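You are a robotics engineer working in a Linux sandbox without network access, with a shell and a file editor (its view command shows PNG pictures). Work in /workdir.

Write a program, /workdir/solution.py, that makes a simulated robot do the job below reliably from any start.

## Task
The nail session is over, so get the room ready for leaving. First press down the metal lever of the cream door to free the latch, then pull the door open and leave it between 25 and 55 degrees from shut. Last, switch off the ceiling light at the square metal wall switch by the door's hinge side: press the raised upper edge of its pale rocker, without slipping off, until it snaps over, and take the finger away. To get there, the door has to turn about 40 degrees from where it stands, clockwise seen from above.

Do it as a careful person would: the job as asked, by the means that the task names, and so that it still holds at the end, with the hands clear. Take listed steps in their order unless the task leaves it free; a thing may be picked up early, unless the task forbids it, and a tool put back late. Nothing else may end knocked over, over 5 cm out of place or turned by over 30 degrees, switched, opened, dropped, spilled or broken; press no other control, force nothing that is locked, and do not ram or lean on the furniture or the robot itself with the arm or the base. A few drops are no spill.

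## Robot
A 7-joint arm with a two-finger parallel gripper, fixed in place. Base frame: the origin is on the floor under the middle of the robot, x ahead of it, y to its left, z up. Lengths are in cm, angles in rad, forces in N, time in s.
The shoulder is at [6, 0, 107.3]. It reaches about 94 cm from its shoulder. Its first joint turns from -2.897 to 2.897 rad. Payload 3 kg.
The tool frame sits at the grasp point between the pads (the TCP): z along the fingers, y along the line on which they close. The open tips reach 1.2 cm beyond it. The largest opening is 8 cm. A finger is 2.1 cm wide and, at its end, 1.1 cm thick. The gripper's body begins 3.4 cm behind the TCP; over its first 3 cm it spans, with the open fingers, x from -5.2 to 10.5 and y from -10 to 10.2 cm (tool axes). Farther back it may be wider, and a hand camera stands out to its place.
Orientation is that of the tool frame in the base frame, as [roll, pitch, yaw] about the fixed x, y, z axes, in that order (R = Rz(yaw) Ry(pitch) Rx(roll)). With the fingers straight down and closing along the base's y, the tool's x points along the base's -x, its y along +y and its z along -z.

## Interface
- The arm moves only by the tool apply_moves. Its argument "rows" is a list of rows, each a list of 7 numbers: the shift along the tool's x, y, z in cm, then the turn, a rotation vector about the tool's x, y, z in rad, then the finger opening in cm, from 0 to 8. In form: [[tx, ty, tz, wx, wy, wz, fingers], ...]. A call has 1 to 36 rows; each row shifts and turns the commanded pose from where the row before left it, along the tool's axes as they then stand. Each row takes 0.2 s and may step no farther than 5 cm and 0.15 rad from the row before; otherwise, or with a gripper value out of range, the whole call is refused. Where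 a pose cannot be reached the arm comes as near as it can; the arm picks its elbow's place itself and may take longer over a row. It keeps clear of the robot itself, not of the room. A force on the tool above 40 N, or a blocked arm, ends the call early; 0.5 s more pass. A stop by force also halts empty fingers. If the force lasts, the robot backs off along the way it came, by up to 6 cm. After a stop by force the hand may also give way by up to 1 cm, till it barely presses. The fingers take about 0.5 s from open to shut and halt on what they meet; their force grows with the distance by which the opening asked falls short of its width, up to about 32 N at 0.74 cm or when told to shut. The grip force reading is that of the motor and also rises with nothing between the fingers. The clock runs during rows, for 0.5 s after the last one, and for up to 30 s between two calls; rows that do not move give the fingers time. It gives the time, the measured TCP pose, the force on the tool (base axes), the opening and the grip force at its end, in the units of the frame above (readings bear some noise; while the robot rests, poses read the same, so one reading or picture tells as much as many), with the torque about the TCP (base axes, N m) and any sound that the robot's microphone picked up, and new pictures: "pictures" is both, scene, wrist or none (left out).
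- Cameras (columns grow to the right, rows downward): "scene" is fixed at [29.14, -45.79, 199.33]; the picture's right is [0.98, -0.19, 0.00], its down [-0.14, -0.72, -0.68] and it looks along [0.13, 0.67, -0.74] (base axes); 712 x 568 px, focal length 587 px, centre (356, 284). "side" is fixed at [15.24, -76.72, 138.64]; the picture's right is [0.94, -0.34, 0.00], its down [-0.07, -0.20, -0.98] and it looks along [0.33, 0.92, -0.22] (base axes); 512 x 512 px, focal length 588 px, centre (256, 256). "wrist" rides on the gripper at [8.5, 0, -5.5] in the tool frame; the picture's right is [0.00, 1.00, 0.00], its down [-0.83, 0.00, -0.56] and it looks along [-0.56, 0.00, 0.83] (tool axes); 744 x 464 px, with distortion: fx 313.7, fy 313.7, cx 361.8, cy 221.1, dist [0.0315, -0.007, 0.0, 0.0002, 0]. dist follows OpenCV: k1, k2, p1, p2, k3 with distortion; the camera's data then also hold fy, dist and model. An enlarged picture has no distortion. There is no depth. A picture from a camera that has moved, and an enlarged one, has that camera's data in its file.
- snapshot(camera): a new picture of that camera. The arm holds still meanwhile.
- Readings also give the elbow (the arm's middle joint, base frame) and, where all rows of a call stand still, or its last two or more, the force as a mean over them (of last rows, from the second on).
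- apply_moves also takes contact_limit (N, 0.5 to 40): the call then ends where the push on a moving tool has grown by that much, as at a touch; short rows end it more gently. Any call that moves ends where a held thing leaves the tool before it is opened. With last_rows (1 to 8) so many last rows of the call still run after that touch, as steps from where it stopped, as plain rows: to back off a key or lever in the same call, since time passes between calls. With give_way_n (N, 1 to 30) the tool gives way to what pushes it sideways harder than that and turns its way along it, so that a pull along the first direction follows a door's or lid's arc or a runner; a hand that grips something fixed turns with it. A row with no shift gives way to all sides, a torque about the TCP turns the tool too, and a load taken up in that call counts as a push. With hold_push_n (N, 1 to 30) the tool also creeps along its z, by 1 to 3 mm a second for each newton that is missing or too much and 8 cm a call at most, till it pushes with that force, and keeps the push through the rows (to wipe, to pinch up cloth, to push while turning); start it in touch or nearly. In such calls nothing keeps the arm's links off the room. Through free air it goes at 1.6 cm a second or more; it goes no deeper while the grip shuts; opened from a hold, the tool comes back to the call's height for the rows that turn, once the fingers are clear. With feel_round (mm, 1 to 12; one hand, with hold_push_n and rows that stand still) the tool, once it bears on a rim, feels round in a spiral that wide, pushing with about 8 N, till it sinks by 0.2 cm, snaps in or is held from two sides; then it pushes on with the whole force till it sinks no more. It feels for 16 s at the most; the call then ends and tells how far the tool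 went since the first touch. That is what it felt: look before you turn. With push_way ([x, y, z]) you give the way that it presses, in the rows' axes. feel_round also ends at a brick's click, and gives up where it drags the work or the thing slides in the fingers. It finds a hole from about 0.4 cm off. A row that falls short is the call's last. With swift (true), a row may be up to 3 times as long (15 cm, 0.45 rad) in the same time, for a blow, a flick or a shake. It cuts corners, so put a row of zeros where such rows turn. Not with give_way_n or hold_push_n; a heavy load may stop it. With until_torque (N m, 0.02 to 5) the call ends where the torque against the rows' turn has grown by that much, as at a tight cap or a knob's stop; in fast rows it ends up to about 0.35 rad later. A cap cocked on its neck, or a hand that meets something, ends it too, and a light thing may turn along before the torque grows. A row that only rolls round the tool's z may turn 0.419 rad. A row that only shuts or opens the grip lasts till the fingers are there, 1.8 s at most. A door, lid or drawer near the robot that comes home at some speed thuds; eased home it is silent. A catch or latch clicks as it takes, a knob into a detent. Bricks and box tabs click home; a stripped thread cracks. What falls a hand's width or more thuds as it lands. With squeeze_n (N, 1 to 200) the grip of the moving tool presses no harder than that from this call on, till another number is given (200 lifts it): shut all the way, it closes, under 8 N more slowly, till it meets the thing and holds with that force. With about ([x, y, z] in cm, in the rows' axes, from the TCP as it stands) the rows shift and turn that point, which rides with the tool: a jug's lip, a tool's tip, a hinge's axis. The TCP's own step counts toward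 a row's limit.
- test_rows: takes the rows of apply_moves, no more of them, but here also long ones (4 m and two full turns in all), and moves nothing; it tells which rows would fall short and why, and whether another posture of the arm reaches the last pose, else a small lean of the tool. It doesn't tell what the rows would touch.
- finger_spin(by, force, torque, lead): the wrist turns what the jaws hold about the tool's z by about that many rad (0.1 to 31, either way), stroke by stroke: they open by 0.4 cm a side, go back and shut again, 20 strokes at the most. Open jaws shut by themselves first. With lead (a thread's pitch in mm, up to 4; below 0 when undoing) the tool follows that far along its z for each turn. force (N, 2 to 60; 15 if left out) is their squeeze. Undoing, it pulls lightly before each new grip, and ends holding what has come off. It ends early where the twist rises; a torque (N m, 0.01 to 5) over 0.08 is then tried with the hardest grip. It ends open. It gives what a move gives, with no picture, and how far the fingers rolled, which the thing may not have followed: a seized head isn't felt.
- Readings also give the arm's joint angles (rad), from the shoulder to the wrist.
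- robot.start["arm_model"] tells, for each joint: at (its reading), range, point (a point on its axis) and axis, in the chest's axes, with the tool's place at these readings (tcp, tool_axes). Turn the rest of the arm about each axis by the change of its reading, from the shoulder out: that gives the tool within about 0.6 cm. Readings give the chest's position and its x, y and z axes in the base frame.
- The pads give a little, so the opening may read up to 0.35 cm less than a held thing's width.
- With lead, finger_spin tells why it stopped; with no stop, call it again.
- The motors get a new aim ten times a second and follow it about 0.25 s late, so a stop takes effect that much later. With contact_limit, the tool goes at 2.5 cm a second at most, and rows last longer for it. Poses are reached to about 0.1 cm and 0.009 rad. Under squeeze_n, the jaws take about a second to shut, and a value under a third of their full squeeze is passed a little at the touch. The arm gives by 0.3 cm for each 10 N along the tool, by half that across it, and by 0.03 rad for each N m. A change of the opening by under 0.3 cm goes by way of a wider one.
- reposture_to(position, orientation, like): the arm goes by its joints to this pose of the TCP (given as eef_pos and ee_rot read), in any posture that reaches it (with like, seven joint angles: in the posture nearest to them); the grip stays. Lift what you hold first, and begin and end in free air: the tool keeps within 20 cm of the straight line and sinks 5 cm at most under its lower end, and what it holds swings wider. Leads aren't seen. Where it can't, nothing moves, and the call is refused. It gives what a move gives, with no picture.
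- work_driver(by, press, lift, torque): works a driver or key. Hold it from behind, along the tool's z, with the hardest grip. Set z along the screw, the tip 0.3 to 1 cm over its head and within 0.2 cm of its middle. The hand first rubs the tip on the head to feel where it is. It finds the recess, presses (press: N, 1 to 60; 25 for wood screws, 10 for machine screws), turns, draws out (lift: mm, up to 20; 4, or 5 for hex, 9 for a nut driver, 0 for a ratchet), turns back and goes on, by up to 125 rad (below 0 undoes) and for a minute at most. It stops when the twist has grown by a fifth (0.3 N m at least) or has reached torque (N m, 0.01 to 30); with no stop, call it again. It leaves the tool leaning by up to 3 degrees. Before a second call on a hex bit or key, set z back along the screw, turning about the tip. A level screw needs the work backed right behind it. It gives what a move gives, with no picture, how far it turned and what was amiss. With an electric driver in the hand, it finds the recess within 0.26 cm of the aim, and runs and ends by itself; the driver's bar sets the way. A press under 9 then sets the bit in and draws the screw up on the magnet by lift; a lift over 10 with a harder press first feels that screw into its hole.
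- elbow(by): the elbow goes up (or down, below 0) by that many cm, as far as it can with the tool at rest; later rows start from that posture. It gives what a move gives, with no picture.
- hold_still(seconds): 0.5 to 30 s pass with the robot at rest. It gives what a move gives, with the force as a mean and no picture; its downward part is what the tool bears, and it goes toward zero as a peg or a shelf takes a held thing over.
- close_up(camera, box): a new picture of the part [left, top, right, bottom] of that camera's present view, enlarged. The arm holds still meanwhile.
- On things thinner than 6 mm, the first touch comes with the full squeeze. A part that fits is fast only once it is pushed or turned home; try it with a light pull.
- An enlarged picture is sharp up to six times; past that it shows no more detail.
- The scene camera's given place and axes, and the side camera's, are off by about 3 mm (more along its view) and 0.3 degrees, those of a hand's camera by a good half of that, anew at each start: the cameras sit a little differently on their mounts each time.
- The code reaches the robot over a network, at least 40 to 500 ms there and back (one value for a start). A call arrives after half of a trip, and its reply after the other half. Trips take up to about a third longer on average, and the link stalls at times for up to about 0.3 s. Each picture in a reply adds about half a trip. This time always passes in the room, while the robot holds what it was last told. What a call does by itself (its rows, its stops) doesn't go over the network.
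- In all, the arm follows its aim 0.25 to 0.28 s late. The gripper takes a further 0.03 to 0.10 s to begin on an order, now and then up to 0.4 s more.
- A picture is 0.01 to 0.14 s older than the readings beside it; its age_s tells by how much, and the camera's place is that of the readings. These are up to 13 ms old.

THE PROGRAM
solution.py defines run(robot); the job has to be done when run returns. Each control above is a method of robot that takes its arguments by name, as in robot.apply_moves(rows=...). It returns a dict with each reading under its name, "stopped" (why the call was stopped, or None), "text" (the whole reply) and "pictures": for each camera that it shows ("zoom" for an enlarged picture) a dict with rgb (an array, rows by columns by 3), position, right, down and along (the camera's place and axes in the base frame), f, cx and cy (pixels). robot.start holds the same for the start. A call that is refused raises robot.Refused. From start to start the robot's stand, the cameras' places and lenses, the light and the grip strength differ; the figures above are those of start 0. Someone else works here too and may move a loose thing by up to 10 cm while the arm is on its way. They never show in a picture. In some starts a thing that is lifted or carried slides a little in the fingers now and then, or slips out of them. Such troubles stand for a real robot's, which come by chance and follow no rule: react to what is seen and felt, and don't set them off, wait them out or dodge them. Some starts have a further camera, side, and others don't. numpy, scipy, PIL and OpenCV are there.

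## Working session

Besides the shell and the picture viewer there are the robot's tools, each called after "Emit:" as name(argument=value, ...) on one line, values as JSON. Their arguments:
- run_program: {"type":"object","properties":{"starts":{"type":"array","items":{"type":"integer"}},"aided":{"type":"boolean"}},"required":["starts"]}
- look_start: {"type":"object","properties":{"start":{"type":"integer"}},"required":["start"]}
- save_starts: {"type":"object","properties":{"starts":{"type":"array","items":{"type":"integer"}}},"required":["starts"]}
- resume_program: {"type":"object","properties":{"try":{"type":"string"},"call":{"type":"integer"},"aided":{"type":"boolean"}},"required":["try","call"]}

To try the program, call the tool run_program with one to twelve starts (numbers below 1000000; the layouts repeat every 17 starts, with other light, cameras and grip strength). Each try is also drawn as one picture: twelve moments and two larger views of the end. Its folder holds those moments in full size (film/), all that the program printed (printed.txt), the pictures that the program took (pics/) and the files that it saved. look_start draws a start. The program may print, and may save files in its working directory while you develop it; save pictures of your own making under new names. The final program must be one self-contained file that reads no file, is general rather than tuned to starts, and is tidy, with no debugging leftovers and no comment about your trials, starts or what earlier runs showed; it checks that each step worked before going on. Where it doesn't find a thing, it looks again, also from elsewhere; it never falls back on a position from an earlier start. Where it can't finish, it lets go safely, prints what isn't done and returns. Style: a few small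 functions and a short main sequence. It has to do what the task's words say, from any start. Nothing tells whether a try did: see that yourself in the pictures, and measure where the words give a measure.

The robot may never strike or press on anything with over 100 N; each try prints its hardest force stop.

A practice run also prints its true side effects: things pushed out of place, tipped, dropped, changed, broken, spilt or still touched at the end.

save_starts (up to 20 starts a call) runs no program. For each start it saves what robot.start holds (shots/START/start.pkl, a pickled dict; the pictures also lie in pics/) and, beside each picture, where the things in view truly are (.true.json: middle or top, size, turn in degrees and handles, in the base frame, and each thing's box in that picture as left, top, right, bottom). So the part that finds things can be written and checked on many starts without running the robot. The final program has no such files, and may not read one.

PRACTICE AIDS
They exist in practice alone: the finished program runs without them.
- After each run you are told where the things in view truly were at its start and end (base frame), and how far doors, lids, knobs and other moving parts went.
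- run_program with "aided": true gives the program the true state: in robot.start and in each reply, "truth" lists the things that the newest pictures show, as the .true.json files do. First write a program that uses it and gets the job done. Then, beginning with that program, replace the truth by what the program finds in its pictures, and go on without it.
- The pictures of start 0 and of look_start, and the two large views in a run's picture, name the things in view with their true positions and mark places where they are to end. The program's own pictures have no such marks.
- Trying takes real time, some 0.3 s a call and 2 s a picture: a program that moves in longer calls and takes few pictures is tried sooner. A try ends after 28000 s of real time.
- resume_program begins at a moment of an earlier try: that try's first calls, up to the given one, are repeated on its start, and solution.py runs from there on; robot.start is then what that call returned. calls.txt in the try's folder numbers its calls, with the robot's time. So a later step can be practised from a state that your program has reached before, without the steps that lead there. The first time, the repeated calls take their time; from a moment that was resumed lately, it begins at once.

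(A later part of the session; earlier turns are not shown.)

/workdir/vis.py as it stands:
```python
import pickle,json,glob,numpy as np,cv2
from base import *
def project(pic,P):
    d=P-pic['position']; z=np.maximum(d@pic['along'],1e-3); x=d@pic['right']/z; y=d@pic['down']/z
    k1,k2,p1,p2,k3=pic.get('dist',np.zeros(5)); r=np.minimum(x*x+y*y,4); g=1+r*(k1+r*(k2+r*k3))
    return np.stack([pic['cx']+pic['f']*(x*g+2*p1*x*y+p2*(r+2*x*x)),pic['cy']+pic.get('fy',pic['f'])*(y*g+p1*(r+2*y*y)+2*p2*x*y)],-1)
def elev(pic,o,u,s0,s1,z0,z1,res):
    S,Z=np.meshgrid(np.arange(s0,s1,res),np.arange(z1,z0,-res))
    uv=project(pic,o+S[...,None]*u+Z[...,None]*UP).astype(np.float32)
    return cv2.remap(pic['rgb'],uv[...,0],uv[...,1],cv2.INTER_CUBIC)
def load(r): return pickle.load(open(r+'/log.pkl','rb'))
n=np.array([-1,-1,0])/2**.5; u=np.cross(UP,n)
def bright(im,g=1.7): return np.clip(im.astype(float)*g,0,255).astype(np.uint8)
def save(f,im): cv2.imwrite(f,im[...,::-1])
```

```bash
cd /workdir && cat final.py
```

```text
"""Open the door by its lever, then switch off the light beside its hinges.

Everything is found with the wrist camera. Lengths are in cm, angles in degrees, forces in N.
The axes of a wall or door are: to the right as seen from the room, up, and out into the room.
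"""
from dataclasses import dataclass

import cv2
import numpy as np
from scipy.spatial.transform import Rotation

UP = np.array([0.0, 0.0, 1.0])
DOOR_GOAL = 38.0            # a wider swing leaves the folded arm no room to back off
DOOR_GOOD = (30.0, 50.0)
LATCH_CLEAR = 5.0           # door angle at which the latch has passed the frame
LEVER_PRESS = 37.0
SEEN = 0.38                 # least edge score at which a shape counts as found


class Trouble(Exception):
    """A step could not be done."""


# ---------------------------------------------------------------- geometry

def rotation(axis, degrees):
    return Rotation.from_rotvec(np.multiply(axis, np.radians(degrees))).as_matrix()


def unit(v):
    return v / np.linalg.norm(v, axis=-1, keepdims=True)


def grid(*spans):
    return np.stack(np.meshgrid(*spans, indexing="ij"), -1).reshape(-1, len(spans))


def steps(total, step):
    """Evenly spaced values up to total, at most step apart."""
    return np.linspace(0, total, int(np.ceil(abs(total) / step)) + 1)[1:]


def bearing(v):
    return np.degrees(np.arctan2(v[1], v[0]))


def facing(axes, camera_side, dip, yaw=0.0):
    """Tool orientation with the fingers toward a wall, turned left by yaw and down by dip."""
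    x, z = axes @ camera_side, -axes[:, 2]
    return rotation(axes[:, 0], -dip) @ rotation(UP, yaw) @ np.c_[x, np.cross(z, x), z]


def rectangle(half_width, bottom, top, depth, lean=0.0):
    corners = np.array([[-half_width, bottom], [half_width, bottom], [half_width, top], [-half_width, top]])
    corners = np.c_[corners, depth + corners[:, 1] * np.tan(np.radians(lean))]
    return [(corners[i - 1], corners[i], 0.0) for i in range(4)]


def rod(a, b, radius):
    return [(np.array(a), np.array(b), side * radius) for side in (1, -1)]


# Shapes are lists of edges (from, to, radius), in wall axes about the part's pivot.
LEVER = (rectangle(2.05, -9.25, 5.85, 0.4)
         + rod([-11.6, -0.25, 5.75], [-6.2, 0.25, 5.75], 0.78)
         + rod([-5.4, 0.25, 5.75], [-0.8, -0.05, 5.75], 0.78))
SWITCH_ON, SWITCH_OFF = (rectangle(4.22, -4.27, 4.27, -0.55) + rectangle(2.17, -2.72, 2.78, 0.33, lean)
                         for lean in (6, -6))
LEVER_GRIP = np.array([-8.5, 0.1, 5.6])
LEVER_DROOP = 3.5           # slope of the bar's outer half
HINGE_STANDOFF = 0.35       # from the door's face to the hinge pin
SWITCH_STANDOFF = 1.6       # from the door's face to the rocker's pivot


@dataclass
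class Wall:
    axes: np.ndarray
    left: np.ndarray        # the ends of the doorway, on the floor
    right: np.ndarray


@dataclass
class Door:
    hinge: np.ndarray
    shut_axes: np.ndarray
    pivot: np.ndarray       # of the lever, where it is now
    angle: float = 0.0

    @property
    def axes(self):
        return rotation(UP, -self.angle) @ self.shut_axes

    def swung(self, degrees):
        pivot = self.hinge + rotation(UP, -degrees) @ (self.pivot - self.hinge)
        return Door(self.hinge, self.shut_axes, pivot, self.angle + degrees)

    def swing_between(self, before, after):
        """How far the door has opened, given one of its points before and after."""
        return (bearing(before - self.hinge) - bearing(after - self.hinge) + 180) % 360 - 180

    def grip_pose(self, offset=(0, 0, 0)):
        """Fingers above and below the bar, slanted so that the wrist can follow the whole swing."""
        axes = self.axes
        tool = rotation(axes[:, 2], LEVER_DROOP) @ facing(axes, [-1, 0, 0], dip=28, yaw=8)
        return self.pivot + axes @ (LEVER_GRIP + offset), tool


# ---------------------------------------------------------------- seeing

class View:
    """A wrist picture, undistorted and without the rows that show the fingers."""

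    def __init__(self, pic):
        lens = np.array([[pic["f"], 0, pic["cx"]], [0, pic.get("fy", pic["f"]), pic["cy"]], [0, 0, 1]])
        self.place = np.array(pic["position"], float)
        self.matrix = lens @ np.array([pic["right"], pic["down"], pic["along"]])
        rgb = cv2.undistort(pic["rgb"], lens, np.array(pic.get("dist", np.zeros(5)), float))
        rgb = rgb[:int(lens[1, 2] + 0.24 * lens[1, 1])]
        self.log_colour = cv2.GaussianBlur(np.log(rgb + np.float32(8)), (0, 0), 0.8)
        gy, gx = np.gradient(self.log_colour, axis=(0, 1))
        self.gradients = np.dstack([(g * h).mean(2) for g, h in ((gx, gx), (gx, gy), (gy, gy))])

    def pixels(self, points):
        p = (points - self.place) @ self.matrix.T
        return p[..., :2] / np.maximum(p[..., 2:], 1e-3)

    def shows(self, points):
        pixels = self.pixels(points)
        return np.all((pixels > 10) & (pixels < np.subtract(self.log_colour.shape[1::-1], 2)), axis=-1)

    @staticmethod
    def sample(image, pixels):
        parts = np.array_split(pixels.astype(np.float32), len(pixels) // 30000 + 1)
        return np.concatenate([cv2.remap(image, part, None, cv2.INTER_LINEAR) for part in parts])

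    def colour(self, points):
        return self.sample(self.log_colour, self.pixels(points)[:, None])[:, 0]

    def edge(self, a, b, count=12):
        """How clearly, from 0 to 1, an edge runs from each point of a to that of b."""
        a, b = self.pixels(a), self.pixels(b)
        xx, xy, yy = np.moveaxis(self.sample(self.gradients, np.linspace(a, b, count, axis=1)), -1, 0)
        dx, dy = unit(b - a + 1e-9).T[..., None].astype(np.float32)
        across = dy * dy * xx - 2 * dx * dy * xy + dx * dx * yy
        strength = np.maximum(np.sqrt(np.abs(across)) - np.sqrt(np.abs(xx + yy - across)), 0)
        return (strength / (strength + 0.05)).mean(1)


def best_match(views, shape, places, axes):
    """The place at which the views show the shape best, and its edge score."""
    total = 0
    for view in views:
        for a, b, radius in shape:
            a, b = places + axes @ a, places + axes @ b
            outline = radius * unit(np.cross(b - a, a - view.place)) if radius else 0
            total = total + np.log(view.edge(a + outline, b + outline) + 0.03)
    return places[total.argmax()], np.exp(total.max() / (len(views) * len(shape)))


def locate(views, shape, place, axes):
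    """Fit the shape in three dimensions near a rough place."""
    for span in (np.linspace(-2.4, 2.4, 25), np.linspace(-0.3, 0.3, 13)):
        place, score = best_match(views, shape, place + grid(span, span, span) @ axes.T, axes)
    return place, score


def spot_on_wall(view, shape, foot, axes, along):
    """Rough place of the shape on the wall above foot, within the span along it, or None."""
    places = foot + grid(np.arange(*along, 0.25), np.arange(75, 150, 0.25), [0.0]) @ axes.T
    places = places[view.shows(places)]
    if len(places) == 0:
        return None
    place, _ = best_match([view], shape, places, axes)
    near = np.linspace(-0.6, 0.6, 9)
    place, score = best_match([view], shape, place + grid(near, near, 3 * near) @ axes.T, axes)
    return place if score > SEEN else None


def spot_doorway(view):
    """The longest line on which the brown floor meets pale paint, or None."""
    below = view.place * [1, 1, 0]
    offsets = grid(np.arange(-129.5, 130), np.arange(-129.5, 130), [0.0])
    near, far = (below + offsets + k * unit(offsets) for k in (-1.5, 1.5))
    rise = view.colour(far) - view.colour(near)
    points = offsets[view.shows(near) & view.shows(far) & (rise[:, 2] > 0.45) & (rise[:, 2] - rise[:, 0] > 0.12)]
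    normals = np.array([rotation(UP, yaw)[:, 0] for yaw in range(360)])
    votes = np.array([np.histogram(points @ normal, np.arange(10, 131))[0] for normal in normals])
    votes = votes[:, :-2] + votes[:, 1:-1] + votes[:, 2:]
    yaw, distance = np.unravel_index(votes.argmax(), votes.shape)
    if votes.max() < 120:
        return None
    inward, middle = normals[yaw], distance + 11.5
    along = np.cross(inward, UP)
    run = np.sort(points[np.abs(points @ inward - middle) < 2.5] @ along)
    run = max(np.split(run, np.flatnonzero(np.diff(run) > 8) + 1), key=len)
    shifts = middle + grid(np.arange(-2.5, 2.5, 0.05), np.arange(-2.5, 2.5, 0.05))
    a, b = (below + s * along + shifts[:, k, None] * inward for k, s in enumerate((run[0] + 9, run[-1] - 9)))
    best = view.edge(a, b, count=60).argmax()
    along = unit(b[best] - a[best])
    return Wall(np.c_[along, UP, np.cross(along, UP)], a[best] - 9 * along, b[best] + 9 * along)


def spot_hinge_gap(view, wall):
    """The floor point under the line where the white frame meets the cream leaf, or None."""
    along, heights = np.arange(-25, 25, 0.2), np.arange(95, 120, 1.0)
    points = wall.left + grid(along, heights, [0.0]) @ wall.axes.T
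    colour = view.colour(points).reshape(len(along), -1, 3)
    whiteness = np.median(colour[..., 2] - colour[..., 0], axis=1)
    fall = np.convolve(whiteness, np.repeat([-1, 0, 1], [13, 3, 13]) / 13, "same")
    fall *= cv2.erode(view.shows(points).reshape(len(along), -1).all(1).astype(np.uint8),
                      np.ones((29, 1)), borderValue=0).ravel()
    on_leaf = along > -3
    best = (fall * on_leaf).argmax()
    return wall.left + along[best] * wall.axes[:, 0] if fall[best] > 0.06 else None


# ---------------------------------------------------------------- moving

class Arm:
    """The robot's controls in base-frame poses, with its latest readings."""

    def __init__(self, robot):
        self.robot, self.reply, self.fingers = robot, robot.start, 8.0
        self.shoulder = np.add(robot.start["chest position"], robot.start["arm_model"]["point"][0])

    @property
    def pose(self):
        return np.array(self.reply["eef_pos"]), Rotation.from_euler("xyz", self.reply["ee_rot"]).as_matrix()

    @property
    def holds_bar(self):
        return 1.0 < self.reply["opening"] < 2.4

    def send(self, rows, **options):
        """Run the rows; False if they were stopped or fell short."""
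        for first in range(0, len(rows), 36):
            self.reply = self.robot.apply_moves(rows=rows[first:first + 36], **options)
            if self.reply["stopped"] or "out of reach" in self.reply["text"]:
                return False
        return True

    def follow(self, poses, step=3.5, **options):
        (place, tool), rows = self.pose, []
        for next_place, next_tool in poses:
            shift, turn = next_place - place, Rotation.from_matrix(tool.T @ next_tool).as_rotvec()
            count = int(max(np.linalg.norm(shift) / step, np.linalg.norm(turn) / 0.12)) + 1
            for _ in range(count):
                rows.append((np.r_[tool.T @ shift, turn] / count).tolist() + [self.fingers])
                tool = tool @ Rotation.from_rotvec(turn / count).as_matrix()
            place = next_place
        return self.send(rows, **options)

    def move(self, place, tool, **options):
        return self.follow([(place, tool)], **options)

    def shift(self, by, **options):
        place, tool = self.pose
        return self.move(place + by, tool, **options)

    def arc(self, centre, axis, angles, **options):
        place, tool = self.pose
        turns = [rotation(axis, angle) for angle in angles]
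        return self.follow([(centre + turn @ (place - centre), turn @ tool) for turn in turns], **options)

    def reposture(self, place, tool, wrist):
        """Go by the joints, with the elbow up and so clear of the mast behind the shoulder."""
        like = [np.radians(bearing(place - self.shoulder)), 0.2, 0.0, 2.0, *wrist]
        try:
            self.reply = self.robot.reposture_to(
                position=place.tolist(), orientation=Rotation.from_matrix(tool).as_euler("xyz").tolist(),
                like=[float(angle) for angle in like])
        except self.robot.Refused:
            return False
        return not self.reply["stopped"]

    def grip(self, opening):
        self.fingers = opening
        self.send([[0, 0, 0, 0, 0, 0, opening]] * 3)

    def push_along(self, direction):
        """The steady force on the tool along a direction."""
        self.reply = self.robot.hold_still(seconds=0.5)
        return np.dot(self.reply["wrist_force"], direction)

    def back_off(self):
        """Loosen the fingers, draw them straight back, then open them wide."""
        self.grip(min(self.reply["opening"] + 3.0, 8.0))
        self.shift(-5 * self.pose[1][:, 2], step=1.5)
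        self.grip(8.0)

    def look(self):
        return View(self.robot.snapshot(camera="wrist")["pictures"]["wrist"])


def wall_views(arm, wall, foot, shifts):
    """Views of the wall above foot, one for each shift of the hand, taken as they are needed."""
    for shift in shifts:
        place = foot + wall.axes @ np.add([0, 132, 32], shift)
        if arm.reposture(place, facing(wall.axes, [0, -1, 0], dip=50), wrist=(0, 1, 0)):
            yield arm.look()


def views_from(arm, poses):
    return [arm.look() for pose in poses if arm.move(*pose, contact_limit=None) or True]


def first_found(results, what):
    for result in results:
        if result is not None:
            return result
    raise Trouble(f"{what} was not found")
```

```bash
cd /workdir && cat base.py && cat exp3.py && cat ev2.py && ls . runs
```

```text
import pickle
import numpy as np
from scipy.spatial.transform import Rotation as Ro
np.set_printoptions(precision=2,suppress=True,linewidth=200)
UP=np.array([0,0,1.])
def rot(axis,deg): return Ro.from_rotvec(np.asarray(axis,float)*np.radians(deg)).as_matrix()
class Arm:
    def __init__(s,robot):
        s.r=robot; s.last=robot.start; s.open=8.; s.log=[]
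    @property
    def p(s): return np.array(s.last['eef_pos'])
    @property
    def R(s): return Ro.from_euler('xyz',s.last['ee_rot']).as_matrix()
    def rows(s,poses,step=4.,turn=.12,start=None):
        p,R=start or (s.p,s.R); rows=[]
        for P,Q in poses:
            w=Ro.from_matrix(R.T@Q).as_rotvec(); d=P-p
            k=int(max(1,np.ceil(np.linalg.norm(d)/step),np.ceil(np.linalg.norm(w)/turn)))
            for i in range(k):
                rows.append([*map(float,R.T@d/k),*map(float,w/k),s.open]); R=R@Ro.from_rotvec(w/k).as_matrix()
            p=P
        return rows
    def say(s,tag):
        l=s.last
        print(tag,'t',l['clock'],l['eef_pos'],'F',l['wrist_force'],'T',l['torque'],'o',l['opening'],l['grip_force'],'q',np.array(l['joint angles']),l['stopped'] or '')
        known=('clock','eef_pos','ee_rot','wrist_force','torque','opening','grip_force','joint angles','elbow','chest')
        ex=[x for x in l['text'].split('\n') if not x.startswith(known)]
        if ex: print('    ',ex)
        if l.get('truth'): print('     ',[(t['name'],t.get('now')) for t in truth(l).values()])
    def go(s,poses,tag='',step=4.,turn=.12,start=None,**kw):
        rows=s.rows(poses,step,turn,start)
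        for i in range(0,len(rows),36):
            s.last=s.r.apply_moves(rows=rows[i:i+36],**kw)
            if s.last['stopped']: break
        s.say(tag); s.keep(tag)
    def grip(s,o,tag='grip',**kw):
        s.open=o; s.last=s.r.apply_moves(rows=[[0,0,0,0,0,0,o]]*3,**kw); s.say(tag)
    def keep(s,tag):
        if s.last.get('pictures'):
            s.log.append((tag,s.last)); pickle.dump(s.log,open('log.pkl','wb'))
def truth(l):
    t=l['truth']
    if isinstance(t,dict):
        t=t.get('things') or [x for v in t.values() for x in (v['things'] if isinstance(v,dict) else v)]
    return {x['name']:x for x in t}
def frame(z,x):
    z=z/np.linalg.norm(z); x=x-z*(x@z); x=x/np.linalg.norm(x); return np.c_[x,np.cross(z,x),z]
def az(p): return float(np.arctan2(p[1],p[0]-6))
def repost(a,p,R,like,tag):
    a.last=a.r.reposture_to(position=[float(x) for x in p],orientation=[float(x) for x in Ro.from_matrix(R).as_euler('xyz')],like=[float(x) for x in like]); a.say(tag)
def snap(a,tag,cam='wrist'):
    l=a.r.snapshot(camera=cam); a.log.append((tag,l)); pickle.dump(a.log,open('log.pkl','wb'))
def run(robot):
    a=Arm(robot); T=truth(robot.start); a.keep('start')
    n=np.array(T['door lever']['axis']); n/=np.linalg.norm(n); u=np.cross(UP,n)
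    piv=np.array(T['door lever']['pivot']); H=np.array(T['door']['pivot']); H[2]=piv[2]
    hd=np.array(T['door lever']['handles'][0]); sw=np.array(T['light switch rocker']['pivot'])
    D=-n@piv
    for s_ in (-20,42):
        p=u*(s_+4.2)-n*(D-30)+UP*132
        repost(a,p,rot(u,-50)@frame(-n,-UP),[az(p),0,0,2,0,1,0],'survey'); snap(a,'survey')
    Rg=rot(n,3.5)@rot(u,-28)@rot(UP,8)@frame(-n,-u)
    g=hd-u*1.5
    p=g+n*16+UP*16+u*3
    repost(a,p,Rg,[az(p)-.2,0.3,0,2,1.6,.8,-.3],'look1'); snap(a,'look')
    a.go([(g+n*14+UP*0+u*6,Rg)],'look',pictures='wrist')
    a.open=5
    a.go([(g-Rg[:,2]*7,Rg)],'pre')
    a.go([(g,Rg)],'at',step=1,contact_limit=6)
    a.grip(0)
    def turn(o,ax,degs,tag,**kw):
        p,R=a.p,a.R
        a.go([(o+rot(ax,d)@(p-o),rot(ax,d)@R) for d in degs],tag,**kw)
    turn(piv,n,np.arange(2,39,2),'press')
    turn(H,-UP,np.arange(.5,5.1,.5),'crack')
    D5=rot(UP,-5); pv=H+D5@(piv-H)
    turn(pv,-D5@n,np.arange(2,27,2),'up')
    turn(pv,-D5@n,np.arange(.5,6.1,.5),'up')
    turn(pv,-D5@n,np.arange(.25,6.1,.25),'up')
    turn(H,-UP,np.arange(1,34),'swing')
    a.grip(8)
    u2=rot(UP,-38)@u
    a.go([(a.p-a.R[:,2]*5,a.R)],'back',step=1.5,pictures='wrist')
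    a.go([(a.p+u2*5+UP*2,a.R)],'back',step=1.5,pictures='wrist')
    turn(np.array([6,0,0.]),UP,np.arange(5,71,5),'away')
    Rs=rot(u,-12)@frame(-n,u)
    p=u*(-20+4.2)-n*(D-35)+UP*132
    repost(a,p,rot(u,-50)@frame(-n,-UP),[az(p),0,0,2,0,1,0],'mid')
    p=sw+n*20+UP*12+u*2
    repost(a,p,Rs,[az(p)+.1,.3,0,1.8,-1.6,.7,.3],'sw1'); snap(a,'sw')
    a.go([(sw+n*20-UP*5+u*2,Rs)],'sw',pictures='wrist')
    a.go([(sw+n*17+UP*4-u*3,Rs)],'sw',pictures='both')
    a.open=0
    a.go([(sw+n*4+UP*1.3,Rs)],'sw3')
    a.go([(sw+n*2.6+UP*1.3,Rs)],'near',step=.5,contact_limit=4)
    a.go([(sw+n*.9+UP*1.3,Rs)],'press',step=.1,contact_limit=5)
    a.go([(a.p+n*3,Rs)],'off',step=1)
    a.open=8
    a.go([(sw+n*17+UP*4-u*3,Rs)],'off',pictures='both')
from vis import *
import final as F,time
ax=np.c_[u,UP,n]
E=[]
for f in sorted(glob.glob('shots/*/start.pkl')):
    s=pickle.load(open(f,'rb')); T={t['name']:t for t in json.load(open(f.replace('start.pkl','pics/000_wrist.true.json')))['things']}
    piv=np.array(T['door lever']['pivot'])
    w=F.spot_doorway(F.View(s['pictures']['wrist']))
    if w is None: print(f,None); continue
    E.append([F.bearing(w.axes[:,0])+45,*((w.left-piv)@ax)[[0,2]],*((w.right-piv)@ax)[[0,2]]])
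E=np.array(E); print(len(E),E.mean(0),E.std(0),E.min(0),E.max(0))
for r in sorted(glob.glob('runs/005_*')):
    L=load(r); T=truth(L[0][1]); W=lambda tag:[F.View(l['pictures']['wrist']) for t,l in L if t==tag]
    piv,sw,H=(np.array(T[k]['pivot']) for k in('door lever','light switch rocker','door'))
    w=F.spot_doorway(W('start')[0]); g=F.spot_hinge_gap(W('survey')[0],w); t=time.time()
    lv=F.spot_on_wall(W('survey')[1],F.LEVER,w.right,w.axes,(-45,5)); s_=F.spot_on_wall(W('survey')[0],F.SWITCH_ON,w.left+n*1.6,w.axes,(-60,0))
    print(r[5:],'gap',((g-H)@ax)[[0,2]],(lv-piv)@ax,(s_-sw)@ax,round(time.time()-t,1),end=' ')
    p,s=F.locate(W('look'),F.LEVER,lv,w.axes); print((p-piv)@ax,round(s,2),end=' ')
    Tb=truth([l for t,l in L if t=='back'][0]); pb=np.array(Tb['door lever']['pivot']); ab=rot(UP,-Tb['door']['now'])@w.axes
    for vs in (W('back')[1:],):
        p,s=F.locate(vs,F.LEVER,pb+.77,ab); print('back',(p-pb)@ab,round(s,2),[round(float(F.locate(vs,F.LEVER,pb+ab[:,2]*d,ab)[1]),2) for d in(-4,4)])
.:
base.py
calib.py
crop.py
ev1.py
ev2.py
exp1.py
exp2.py
exp3.py
final.py
kin.py
per.py
pics
plan.py
plan2.py
plan3.py
pr.py
runs
shots
show.py
solution.py
start0
vis.py

runs:
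003_start0
004_start2
005_start1
005_start13
005_start29
005_start3
005_start5
005_start8
```

```bash
cd /workdir && cat pr.py vis.py kin.py; ls runs/005_start5 runs/005_start5/*/ | head -60; cat runs/005_start5/printed.txt | cut -c1-330
```

```text
import sys,re
for r in sys.argv[1:]:
    t=open(r+'/printed.txt').read()
    t=re.sub(r'"joints allow[^"]*",? ?','',t); t=re.sub(r'\n\s+',' ',t); t=t.replace("'door lever'",'L').replace("'light switch rocker'",'S').replace("'door'",'D').replace('[]','')
    print(r);print('\n'.join(x[:330] for x in t.split('\n')))
import pickle,json,glob,numpy as np,cv2
from base import *
def project(pic,P):
    d=P-pic['position']; z=np.maximum(d@pic['along'],1e-3); x=d@pic['right']/z; y=d@pic['down']/z
    k1,k2,p1,p2,k3=pic.get('dist',np.zeros(5)); r=np.minimum(x*x+y*y,4); g=1+r*(k1+r*(k2+r*k3))
    return np.stack([pic['cx']+pic['f']*(x*g+2*p1*x*y+p2*(r+2*x*x)),pic['cy']+pic.get('fy',pic['f'])*(y*g+p1*(r+2*y*y)+2*p2*x*y)],-1)
def elev(pic,o,u,s0,s1,z0,z1,res):
    S,Z=np.meshgrid(np.arange(s0,s1,res),np.arange(z1,z0,-res))
    uv=project(pic,o+S[...,None]*u+Z[...,None]*UP).astype(np.float32)
    return cv2.remap(pic['rgb'],uv[...,0],uv[...,1],cv2.INTER_CUBIC)
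def load(r): return pickle.load(open(r+'/log.pkl','rb'))
n=np.array([-1,-1,0])/2**.5; u=np.cross(UP,n)
def bright(im,g=1.7): return np.clip(im.astype(float)*g,0,255).astype(np.uint8)
def save(f,im): cv2.imwrite(f,im[...,::-1])
import pickle,numpy as np
from scipy.spatial.transform import Rotation as Ro
from scipy.optimize import least_squares
s=pickle.load(open('/workdir/shots/0/start.pkl','rb'))
M=s['arm_model']; at=np.array(M['at']); rng=np.array(M['range']); P=np.array(M['point'])+[0,0,107.3]; A=np.array(M['axis']); A/=np.linalg.norm(A,axis=1)[:,None]
tcp=np.array(M['tcp'])+[0,0,107.3]; R0=np.array(M['tool_axes']).T
def fk(q,all=False):
    R=np.eye(3);t=np.zeros(3);pts=[]
    for i in range(7):
        pts.append(R@P[i]+t)
        Ri=Ro.from_rotvec(A[i]*(q[i]-at[i])).as_matrix()
        t=t+R@(P[i]-Ri@P[i]); R=R@Ri
    if all: return np.array(pts+[R@tcp+t])
    return R@tcp+t,R@R0
def ik(p,R,q0,w=0.02):
    def f(q):
        a,B=fk(q); return np.r_[a-p,30*Ro.from_matrix(B@R.T).as_rotvec(),w*(q-q0)]
    r=least_squares(f,np.clip(q0,rng[:,0]+.011,rng[:,1]-.011),bounds=(rng[:,0]+.01,rng[:,1]-.01))
    return r.x,np.linalg.norm(r.fun[:6])
runs/005_start5:
calls.txt
film
film.png
log.pkl
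pics
printed.txt
solution.py

runs/005_start5/film/:
00_0s.png
01_5s.png
02_11s.png
03_20s.png
04_26s.png
05_34s.png
06_47s.png
07_54s.png
08_60s.png
09_66s.png
10_69s.png
11_69s.png

runs/005_start5/pics/:
000_scene.json
000_scene.png
000_side.json
000_side.png
000_wrist.json
000_wrist.png
002_wrist.json
002_wrist.png
005_wrist.json
005_wrist.png
007_wrist.json
007_wrist.png
008_wrist.json
008_wrist.png
024_wrist.json
024_wrist.png
025_wrist.json
025_wrist.png
031_wrist.json
031_wrist.png
032_wrist.json
032_wrist.png
033_scene.json
033_scene.png
033_wrist.json
033_wrist.png
039_scene.json
039_scene.png
039_wrist.json
039_wrist.png
survey t 2.0 [20.79, 43.13, 132.01] F [-0.4, 0.7, 0.0] T [0.03, 0.04, -0.02] o 8.01 0.1 q [ 1.11 -0.65  0.17  2.28 -0.27  0.9   0.6 ] 
      [('door lever', -0.0), ('door', 0.0), ('light switch rocker', 7.0)]
survey t 5.2 [64.62, -0.75, 131.97] F [-0.5, 0.1, -0.9] T [-0.01, 0.01, -0.02] o 8.01 0.0 q [ 0.73 -0.24 -0.78  1.82  0.39  1.04 -0.98] 
      [('door lever', -0.0), ('door', 0.0), ('light switch rocker', 7.0)]
look1 t 7.3 [74.78, 0.83, 118.22] F [-0.2, -1.0, 0.7] T [0.0, 0.03, 0.0] o 8.01 0.1 q [ 0.11  0.17 -0.28  1.81  1.28  0.99 -0.17] 
      [('door lever', -0.0), ('door', 0.0), ('light switch rocker', 7.0)]
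look t 9.3 [78.28, 0.05, 102.26] F [-0.1, 0.2, 0.2] T [-0.01, -0.01, 0.01] o 8.01 0.0 q [ 0.05  0.46 -0.23  1.77  1.5   0.96 -0.46] 
     ["joints allow a turn about the tool's z of: [2.443, -3.142]"]
      [('door lever', -0.0), ('door', 0.0), ('light switch rocker', 7.0)]
pre t 10.6 [80.19, 9.42, 105.61] F [0.2, -0.1, -0.7] T [0.01, 0.0, -0.01] o 5.0 0.0 q [ 0.16  0.44 -0.17  1.72  1.51  0.81 -0.36] 
     ["joints allow a turn about the tool's z of: [2.443, -3.142]"]
      [('door lever', -0.0), ('door', 0.0), ('light switch rocker', 7.0)]
at t 14.0 [83.95, 14.31, 102.04] F [-0.7, -0.5, 0.0] T [-0.01, 0.02, 0.04] o 5.0 0.0 q [ 0.19  0.61 -0.13  1.55  1.54  0.75 -0.34] 
     ["joints allow a turn about the tool's z of: [2.269, -3.316]"]
      [('door lever', -0.0), ('door', 0.0), ('light switch rocker', 7.0)]
grip t 15.4 [83.93, 14.3, 102.12] F [-0.2, 0.0, 2.6] T [-0.22, -0.01, 0.21] o 1.57 20.5 q [ 0.19  0.61 -0.13  1.55  1.53  0.75 -0.35] 
     ['mean force: [-0.32, -0.18, 1.58]', "joints allow a turn about the tool's z of: [2.269, -3.316]"]
      [('door lever', -0.0), ('door', 0.0), ('light switch rocker', 7.0)]
press t 19.8 [85.12, 13.2, 96.97] F [-1.2, 0.7, 4.7] T [0.05, -0.13, 0.02] o 1.57 19.8 q [ 0.25  0.69 -0.1   1.53  1.99  0.42 -1.31] 
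     ["joints allow a turn about the tool's z of: [3.491, -2.443]"]
      [('door lever', 36.5), ('door', -0.0), ('light switch rocker', 7.0)]
crack t 22.4 [80.57, 9.69, 97.02] F [-1.4, 0.8, 3.3] T [-0.03, -0.07, -0.03] o 1.57 20.0 q [ 0.24  0.55 -0.12  1.73  2.18  0.41 -1.49] 
     ["joints allow a turn about the tool's z of: [4.887, -3.142]"]
      [('door lever', 36.2), ('door', 5.0), ('light switch rocker', 7.0)]
up t 25.7 [79.62, 10.8, 100.39] F [1.5, -1.6, 4.6] T [-0.28, -0.03, 0.11] o 1.57 20.4 q [ 0.16  0.47 -0.06  1.78  1.73  0.55 -0.73] 
     ["joints allow a turn about the tool's z of: [2.793, -2.967]"]
      [('door lever', 11.6), ('door', 5.1), ('light switch rocker', 7.0)]
up t 28.7 [79.54, 10.9, 101.38] F [1.9, -0.9, 2.0] T [-0.07, 0.04, 0.04] o 1.57 19.9 q [ 0.14  0.46 -0.06  1.78  1.66  0.61 -0.57] 
     ["joints allow a turn about the tool's z of: [2.618, -2.967]"]
      [('door lever', 5.0), ('door', 5.0), ('light switch rocker', 7.0)]
up t 34.1 [79.48, 10.87, 102.11] F [0.3, -1.7, -2.2] T [-0.32, -0.41, 0.03] o 1.58 20.1 q [ 0.13  0.45 -0.06  1.77  1.62  0.67 -0.46] 
     ["joints allow a turn about the tool's z of: [2.443, -3.142]"]
      [('door lever', -0.0), ('door', 5.1), ('light switch rocker', 7.0)]
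swing t 41.4 [45.16, -0.64, 102.14] F [0.2, -10.3, -1.9] T [-0.28, 0.03, 0.14] o 1.57 19.2 q [ 0.04 -0.57 -0.02  2.88  2.42  0.29 -1.  ] 
     ["joints allow a turn about the tool's z of: [3.84, -3.491]"]
      [('door lever', -0.0), ('door', 38.1), ('light switch rocker', 7.0)]
grip t 43.8 [45.18, -0.62, 102.13] F [-0.9, 0.5, 0.0] T [-0.03, 0.01, 0.0] o 8.0 0.1 q [ 0.04 -0.57 -0.02  2.88  2.42  0.29 -1.  ] 
     ['mean force: [0.1, 0.04, -0.04]', "joints allow a turn about the tool's z of: [3.84, -3.316]"]
      [('door lever', -0.0), ('door', 38.1), ('light switch rocker', 7.0)]
back t 45.2 [40.86, -1.4, 104.73] F [-0.9, -0.5, -0.3] T [0.01, 0.02, -0.01] o 8.0 0.1 q [ 0.17 -0.84 -0.12  2.99  2.25  0.12 -0.83] 
     ["joints allow a turn about the tool's z of: [3.84, -2.967]"]
      [('door lever', -0.0), ('door', 38.1), ('light switch rocker', 7.0)]
back t 46.7 [41.61, -6.33, 106.68] F [0.2, 0.3, 0.2] T [0.02, -0.01, -0.04] o 8.0 0.1 q [ 0.42 -0.95 -0.5   2.94  1.9  -0.08 -0.73] 
     ["joints allow a turn about the tool's z of: [4.014, -3.142]"]
      [('door lever', -0.0), ('door', 38.1), ('light switch rocker', 7.0)]
away t 50.3 [24.1, 31.4, 106.63] F [0.3, -1.0, -0.9] T [0.03, 0.03, -0.02] o 8.0 0.1 q [ 1.66 -0.93 -0.52  2.91  2.03 -0.09 -0.88] 
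     ["joints allow a turn about the tool's z of: [4.014, -3.142]"]
      [('door lever', -0.0), ('door', 38.1), ('light switch rocker', 7.0)]
mid t 54.2 [17.23, 39.57, 131.97] F [0.0, -1.1, 0.3] T [0.0, 0.0, -0.01] o 8.0 0.1 q [ 1.28 -0.77  0.1   2.35 -0.35  0.99  0.7 ] 
      [('door lever', -0.0), ('door', 38.1), ('light switch rocker', 7.0)]
sw1 t 56.6 [10.93, 64.74, 131.3] F [-0.9, 0.4, 0.5] T [-0.01, 0.01, 0.02] o 8.0 0.0 q [ 1.48 -0.09  0.15  1.93 -1.52  0.82  0.17] 
      [('door lever', -0.0), ('door', 38.1), ('light switch rocker', 7.0)]
sw t 58.5 [11.02, 64.71, 114.24] F [0.7, 0.1, 0.4] T [0.02, 0.01, -0.02] o 8.0 0.0 q [ 1.45  0.05  0.2   2.12 -1.83  0.89  0.62] 
     ["joints allow a turn about the tool's z of: [1.396, -4.189]"]
      [('door lever', -0.0), ('door', 38.1), ('light switch rocker', 7.0)]
sw t 59.8 [9.62, 70.36, 123.39] F [-0.3, -0.6, 0.0] T [0.02, -0.01, 0.01] o 8.0 0.1 q [ 1.44  0.13  0.23  1.84 -1.65  0.87  0.33] 
     ["joints allow a turn about the tool's z of: [1.571, -3.84]"]
      [('door lever', -0.0), ('door', 38.1), ('light switch rocker', 7.0)]
sw3 t 61.3 [20.76, 77.59, 120.68] F [-1.2, -0.7, 1.0] T [-0.03, 0.06, 0.01] o 0.0 15.4 q [ 1.33  0.38  0.16  1.56 -1.75  0.7   0.33] 
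     ["joints allow a turn about the tool's z of: [1.745, -3.84]"]
      [('door lever', -0.0), ('door', 38.1), ('light switch rocker', 7.0)]
near t 62.6 [21.86, 78.54, 120.52] F [-0.1, 0.4, 0.4] T [-0.02, 0.01, 0.03] o 0.0 15.3 q [ 1.32  0.42  0.15  1.51 -1.75  0.68  0.31] 
     ["joints allow a turn about the tool's z of: [1.745, -3.84]"]
      [('door lever', -0.0), ('door', 38.1), ('light switch rocker', 7.0)]
press t 66.2 [22.58, 79.28, 120.64] F [0.0, -1.4, -0.4] T [0.03, 0.0, 0.03] o 0.0 15.2 q [ 1.31  0.45  0.15  1.47 -1.73  0.67  0.28] stopped in row 15: the force on the tool changed by as much as was asked; the commanded pose now lies on the row's line, as far along as the tool got
     ["joints allow a turn about the tool's z of: [1.745, -3.84]", 'heard: click', "stopped in row 15: the force on the tool changed by as much as was asked; the commanded pose now lies on the row's line, as far along as the tool got"]
      [('door lever', -0.0), ('door', 38.1), ('light switch rocker', -7.0)]
off t 67.6 [20.49, 77.21, 120.61] F [0.8, 0.1, -0.7] T [0.01, 0.0, -0.03] o 0.0 15.4 q [ 1.33  0.37  0.16  1.58 -1.75  0.7   0.33] 
     ["joints allow a turn about the tool's z of: [1.745, -3.84]"]
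      [('door lever', -0.0), ('door', 38.1), ('light switch rocker', -7.0)]
off t 69.2 [9.53, 70.38, 123.29] F [0.4, 0.5, 0.2] T [-0.01, 0.01, 0.03] o 7.99 0.0 q [ 1.42  0.13  0.26  1.84 -1.66  0.88  0.34] 
     ["joints allow a turn about the tool's z of: [1.745, -3.84]"]
      [('door lever', -0.0), ('door', 38.1), ('light switch rocker', -7.0)]
```

View /workdir/start0/pics/000_wrist.png

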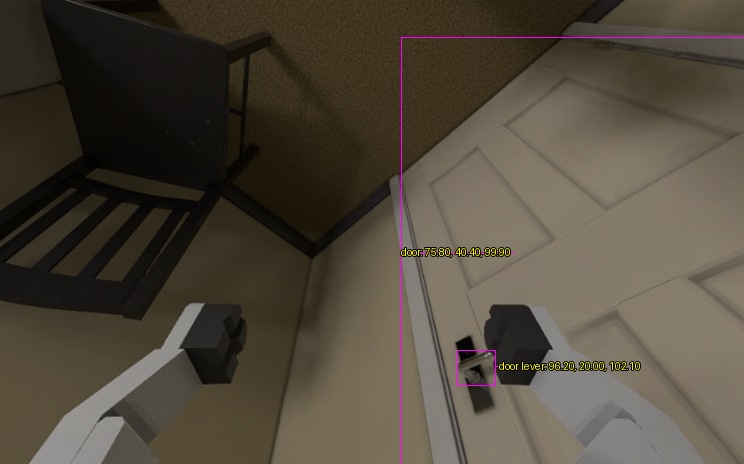

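View /workdir/runs/005_start5/film.png

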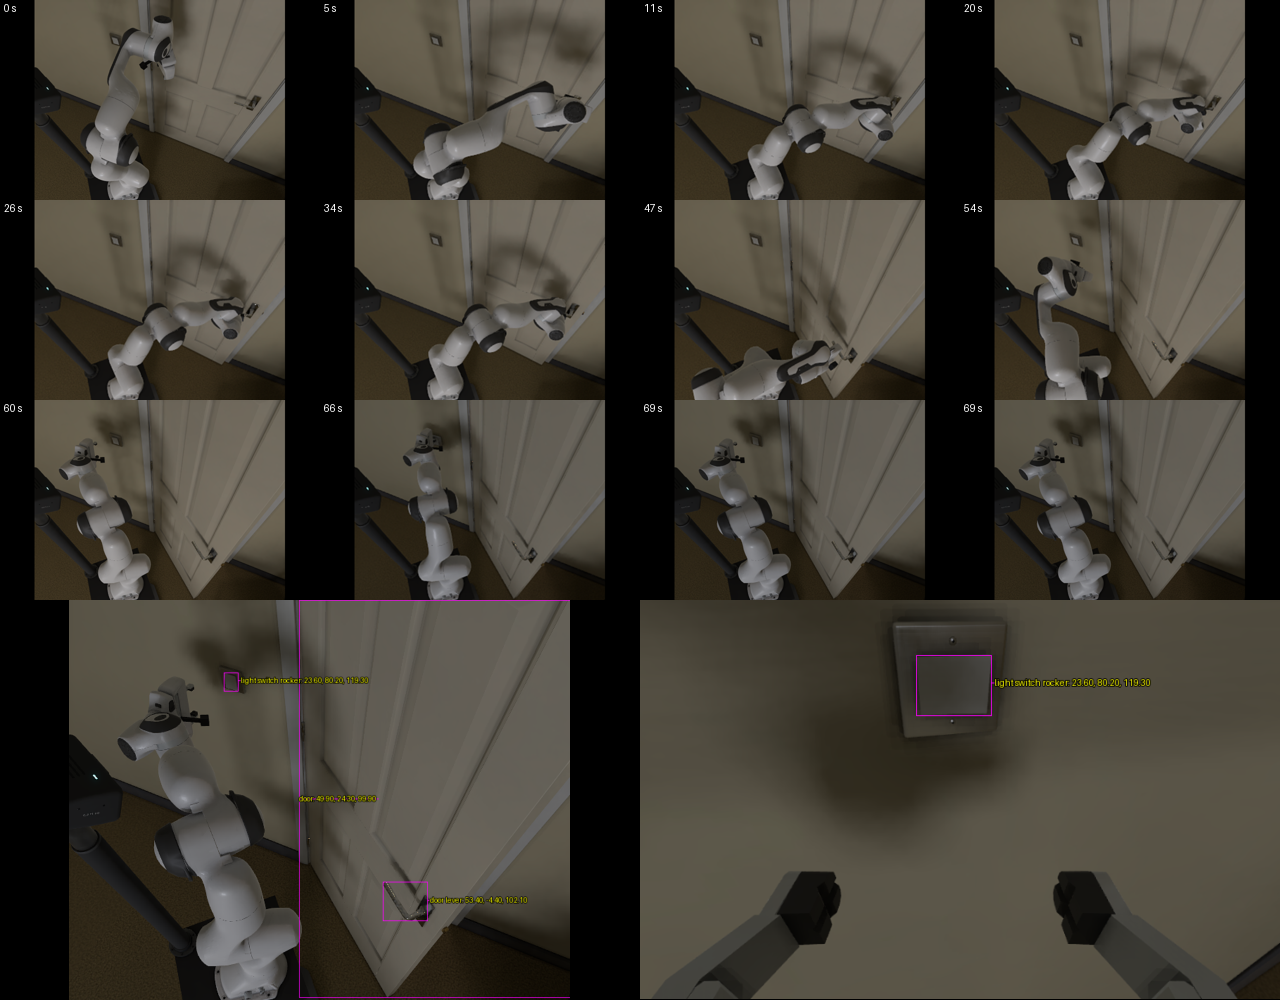

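```bash
cd /workdir && python -c "
import cv2,numpy as np
f=['002','005','007','008','024','025','031','032','033','039']
im=[cv2.imread(f'runs/005_start5/pics/{x}_wrist.png') for x in f]
im=[cv2.resize(i,None,fx=.66,fy=.66) for i in im]+[np.zeros_like(cv2.resize(im[0],None,fx=.66,fy=.66))]*2
cv2.imwrite('pics/sheet5.png',np.vstack([np.hstack(im[i:i+3]) for i in range(0,12,3)]))
"; cat runs/005_start5/calls.txt | cut -c1-150 | head -50
```

```text
1 2.0 s reposture_to
2 2.1 s snapshot
3 5.2 s reposture_to
4 5.3 s snapshot
5 7.3 s reposture_to
6 7.4 s snapshot
7 9.3 s apply_moves
8 10.6 s apply_moves
9 14.0 s apply_moves
10 15.4 s apply_moves
11 19.8 s apply_moves
12 22.4 s apply_moves
13 25.7 s apply_moves
14 28.7 s apply_moves
15 34.1 s apply_moves
16 41.4 s apply_moves
17 43.8 s apply_moves
18 45.2 s apply_moves
19 46.7 s apply_moves
20 50.3 s apply_moves
21 54.2 s reposture_to
22 56.6 s reposture_to
23 56.8 s snapshot
24 58.5 s apply_moves
25 59.8 s apply_moves
26 61.3 s apply_moves
27 62.6 s apply_moves
28 66.2 s apply_moves
29 67.6 s apply_moves
30 69.2 s apply_moves
```

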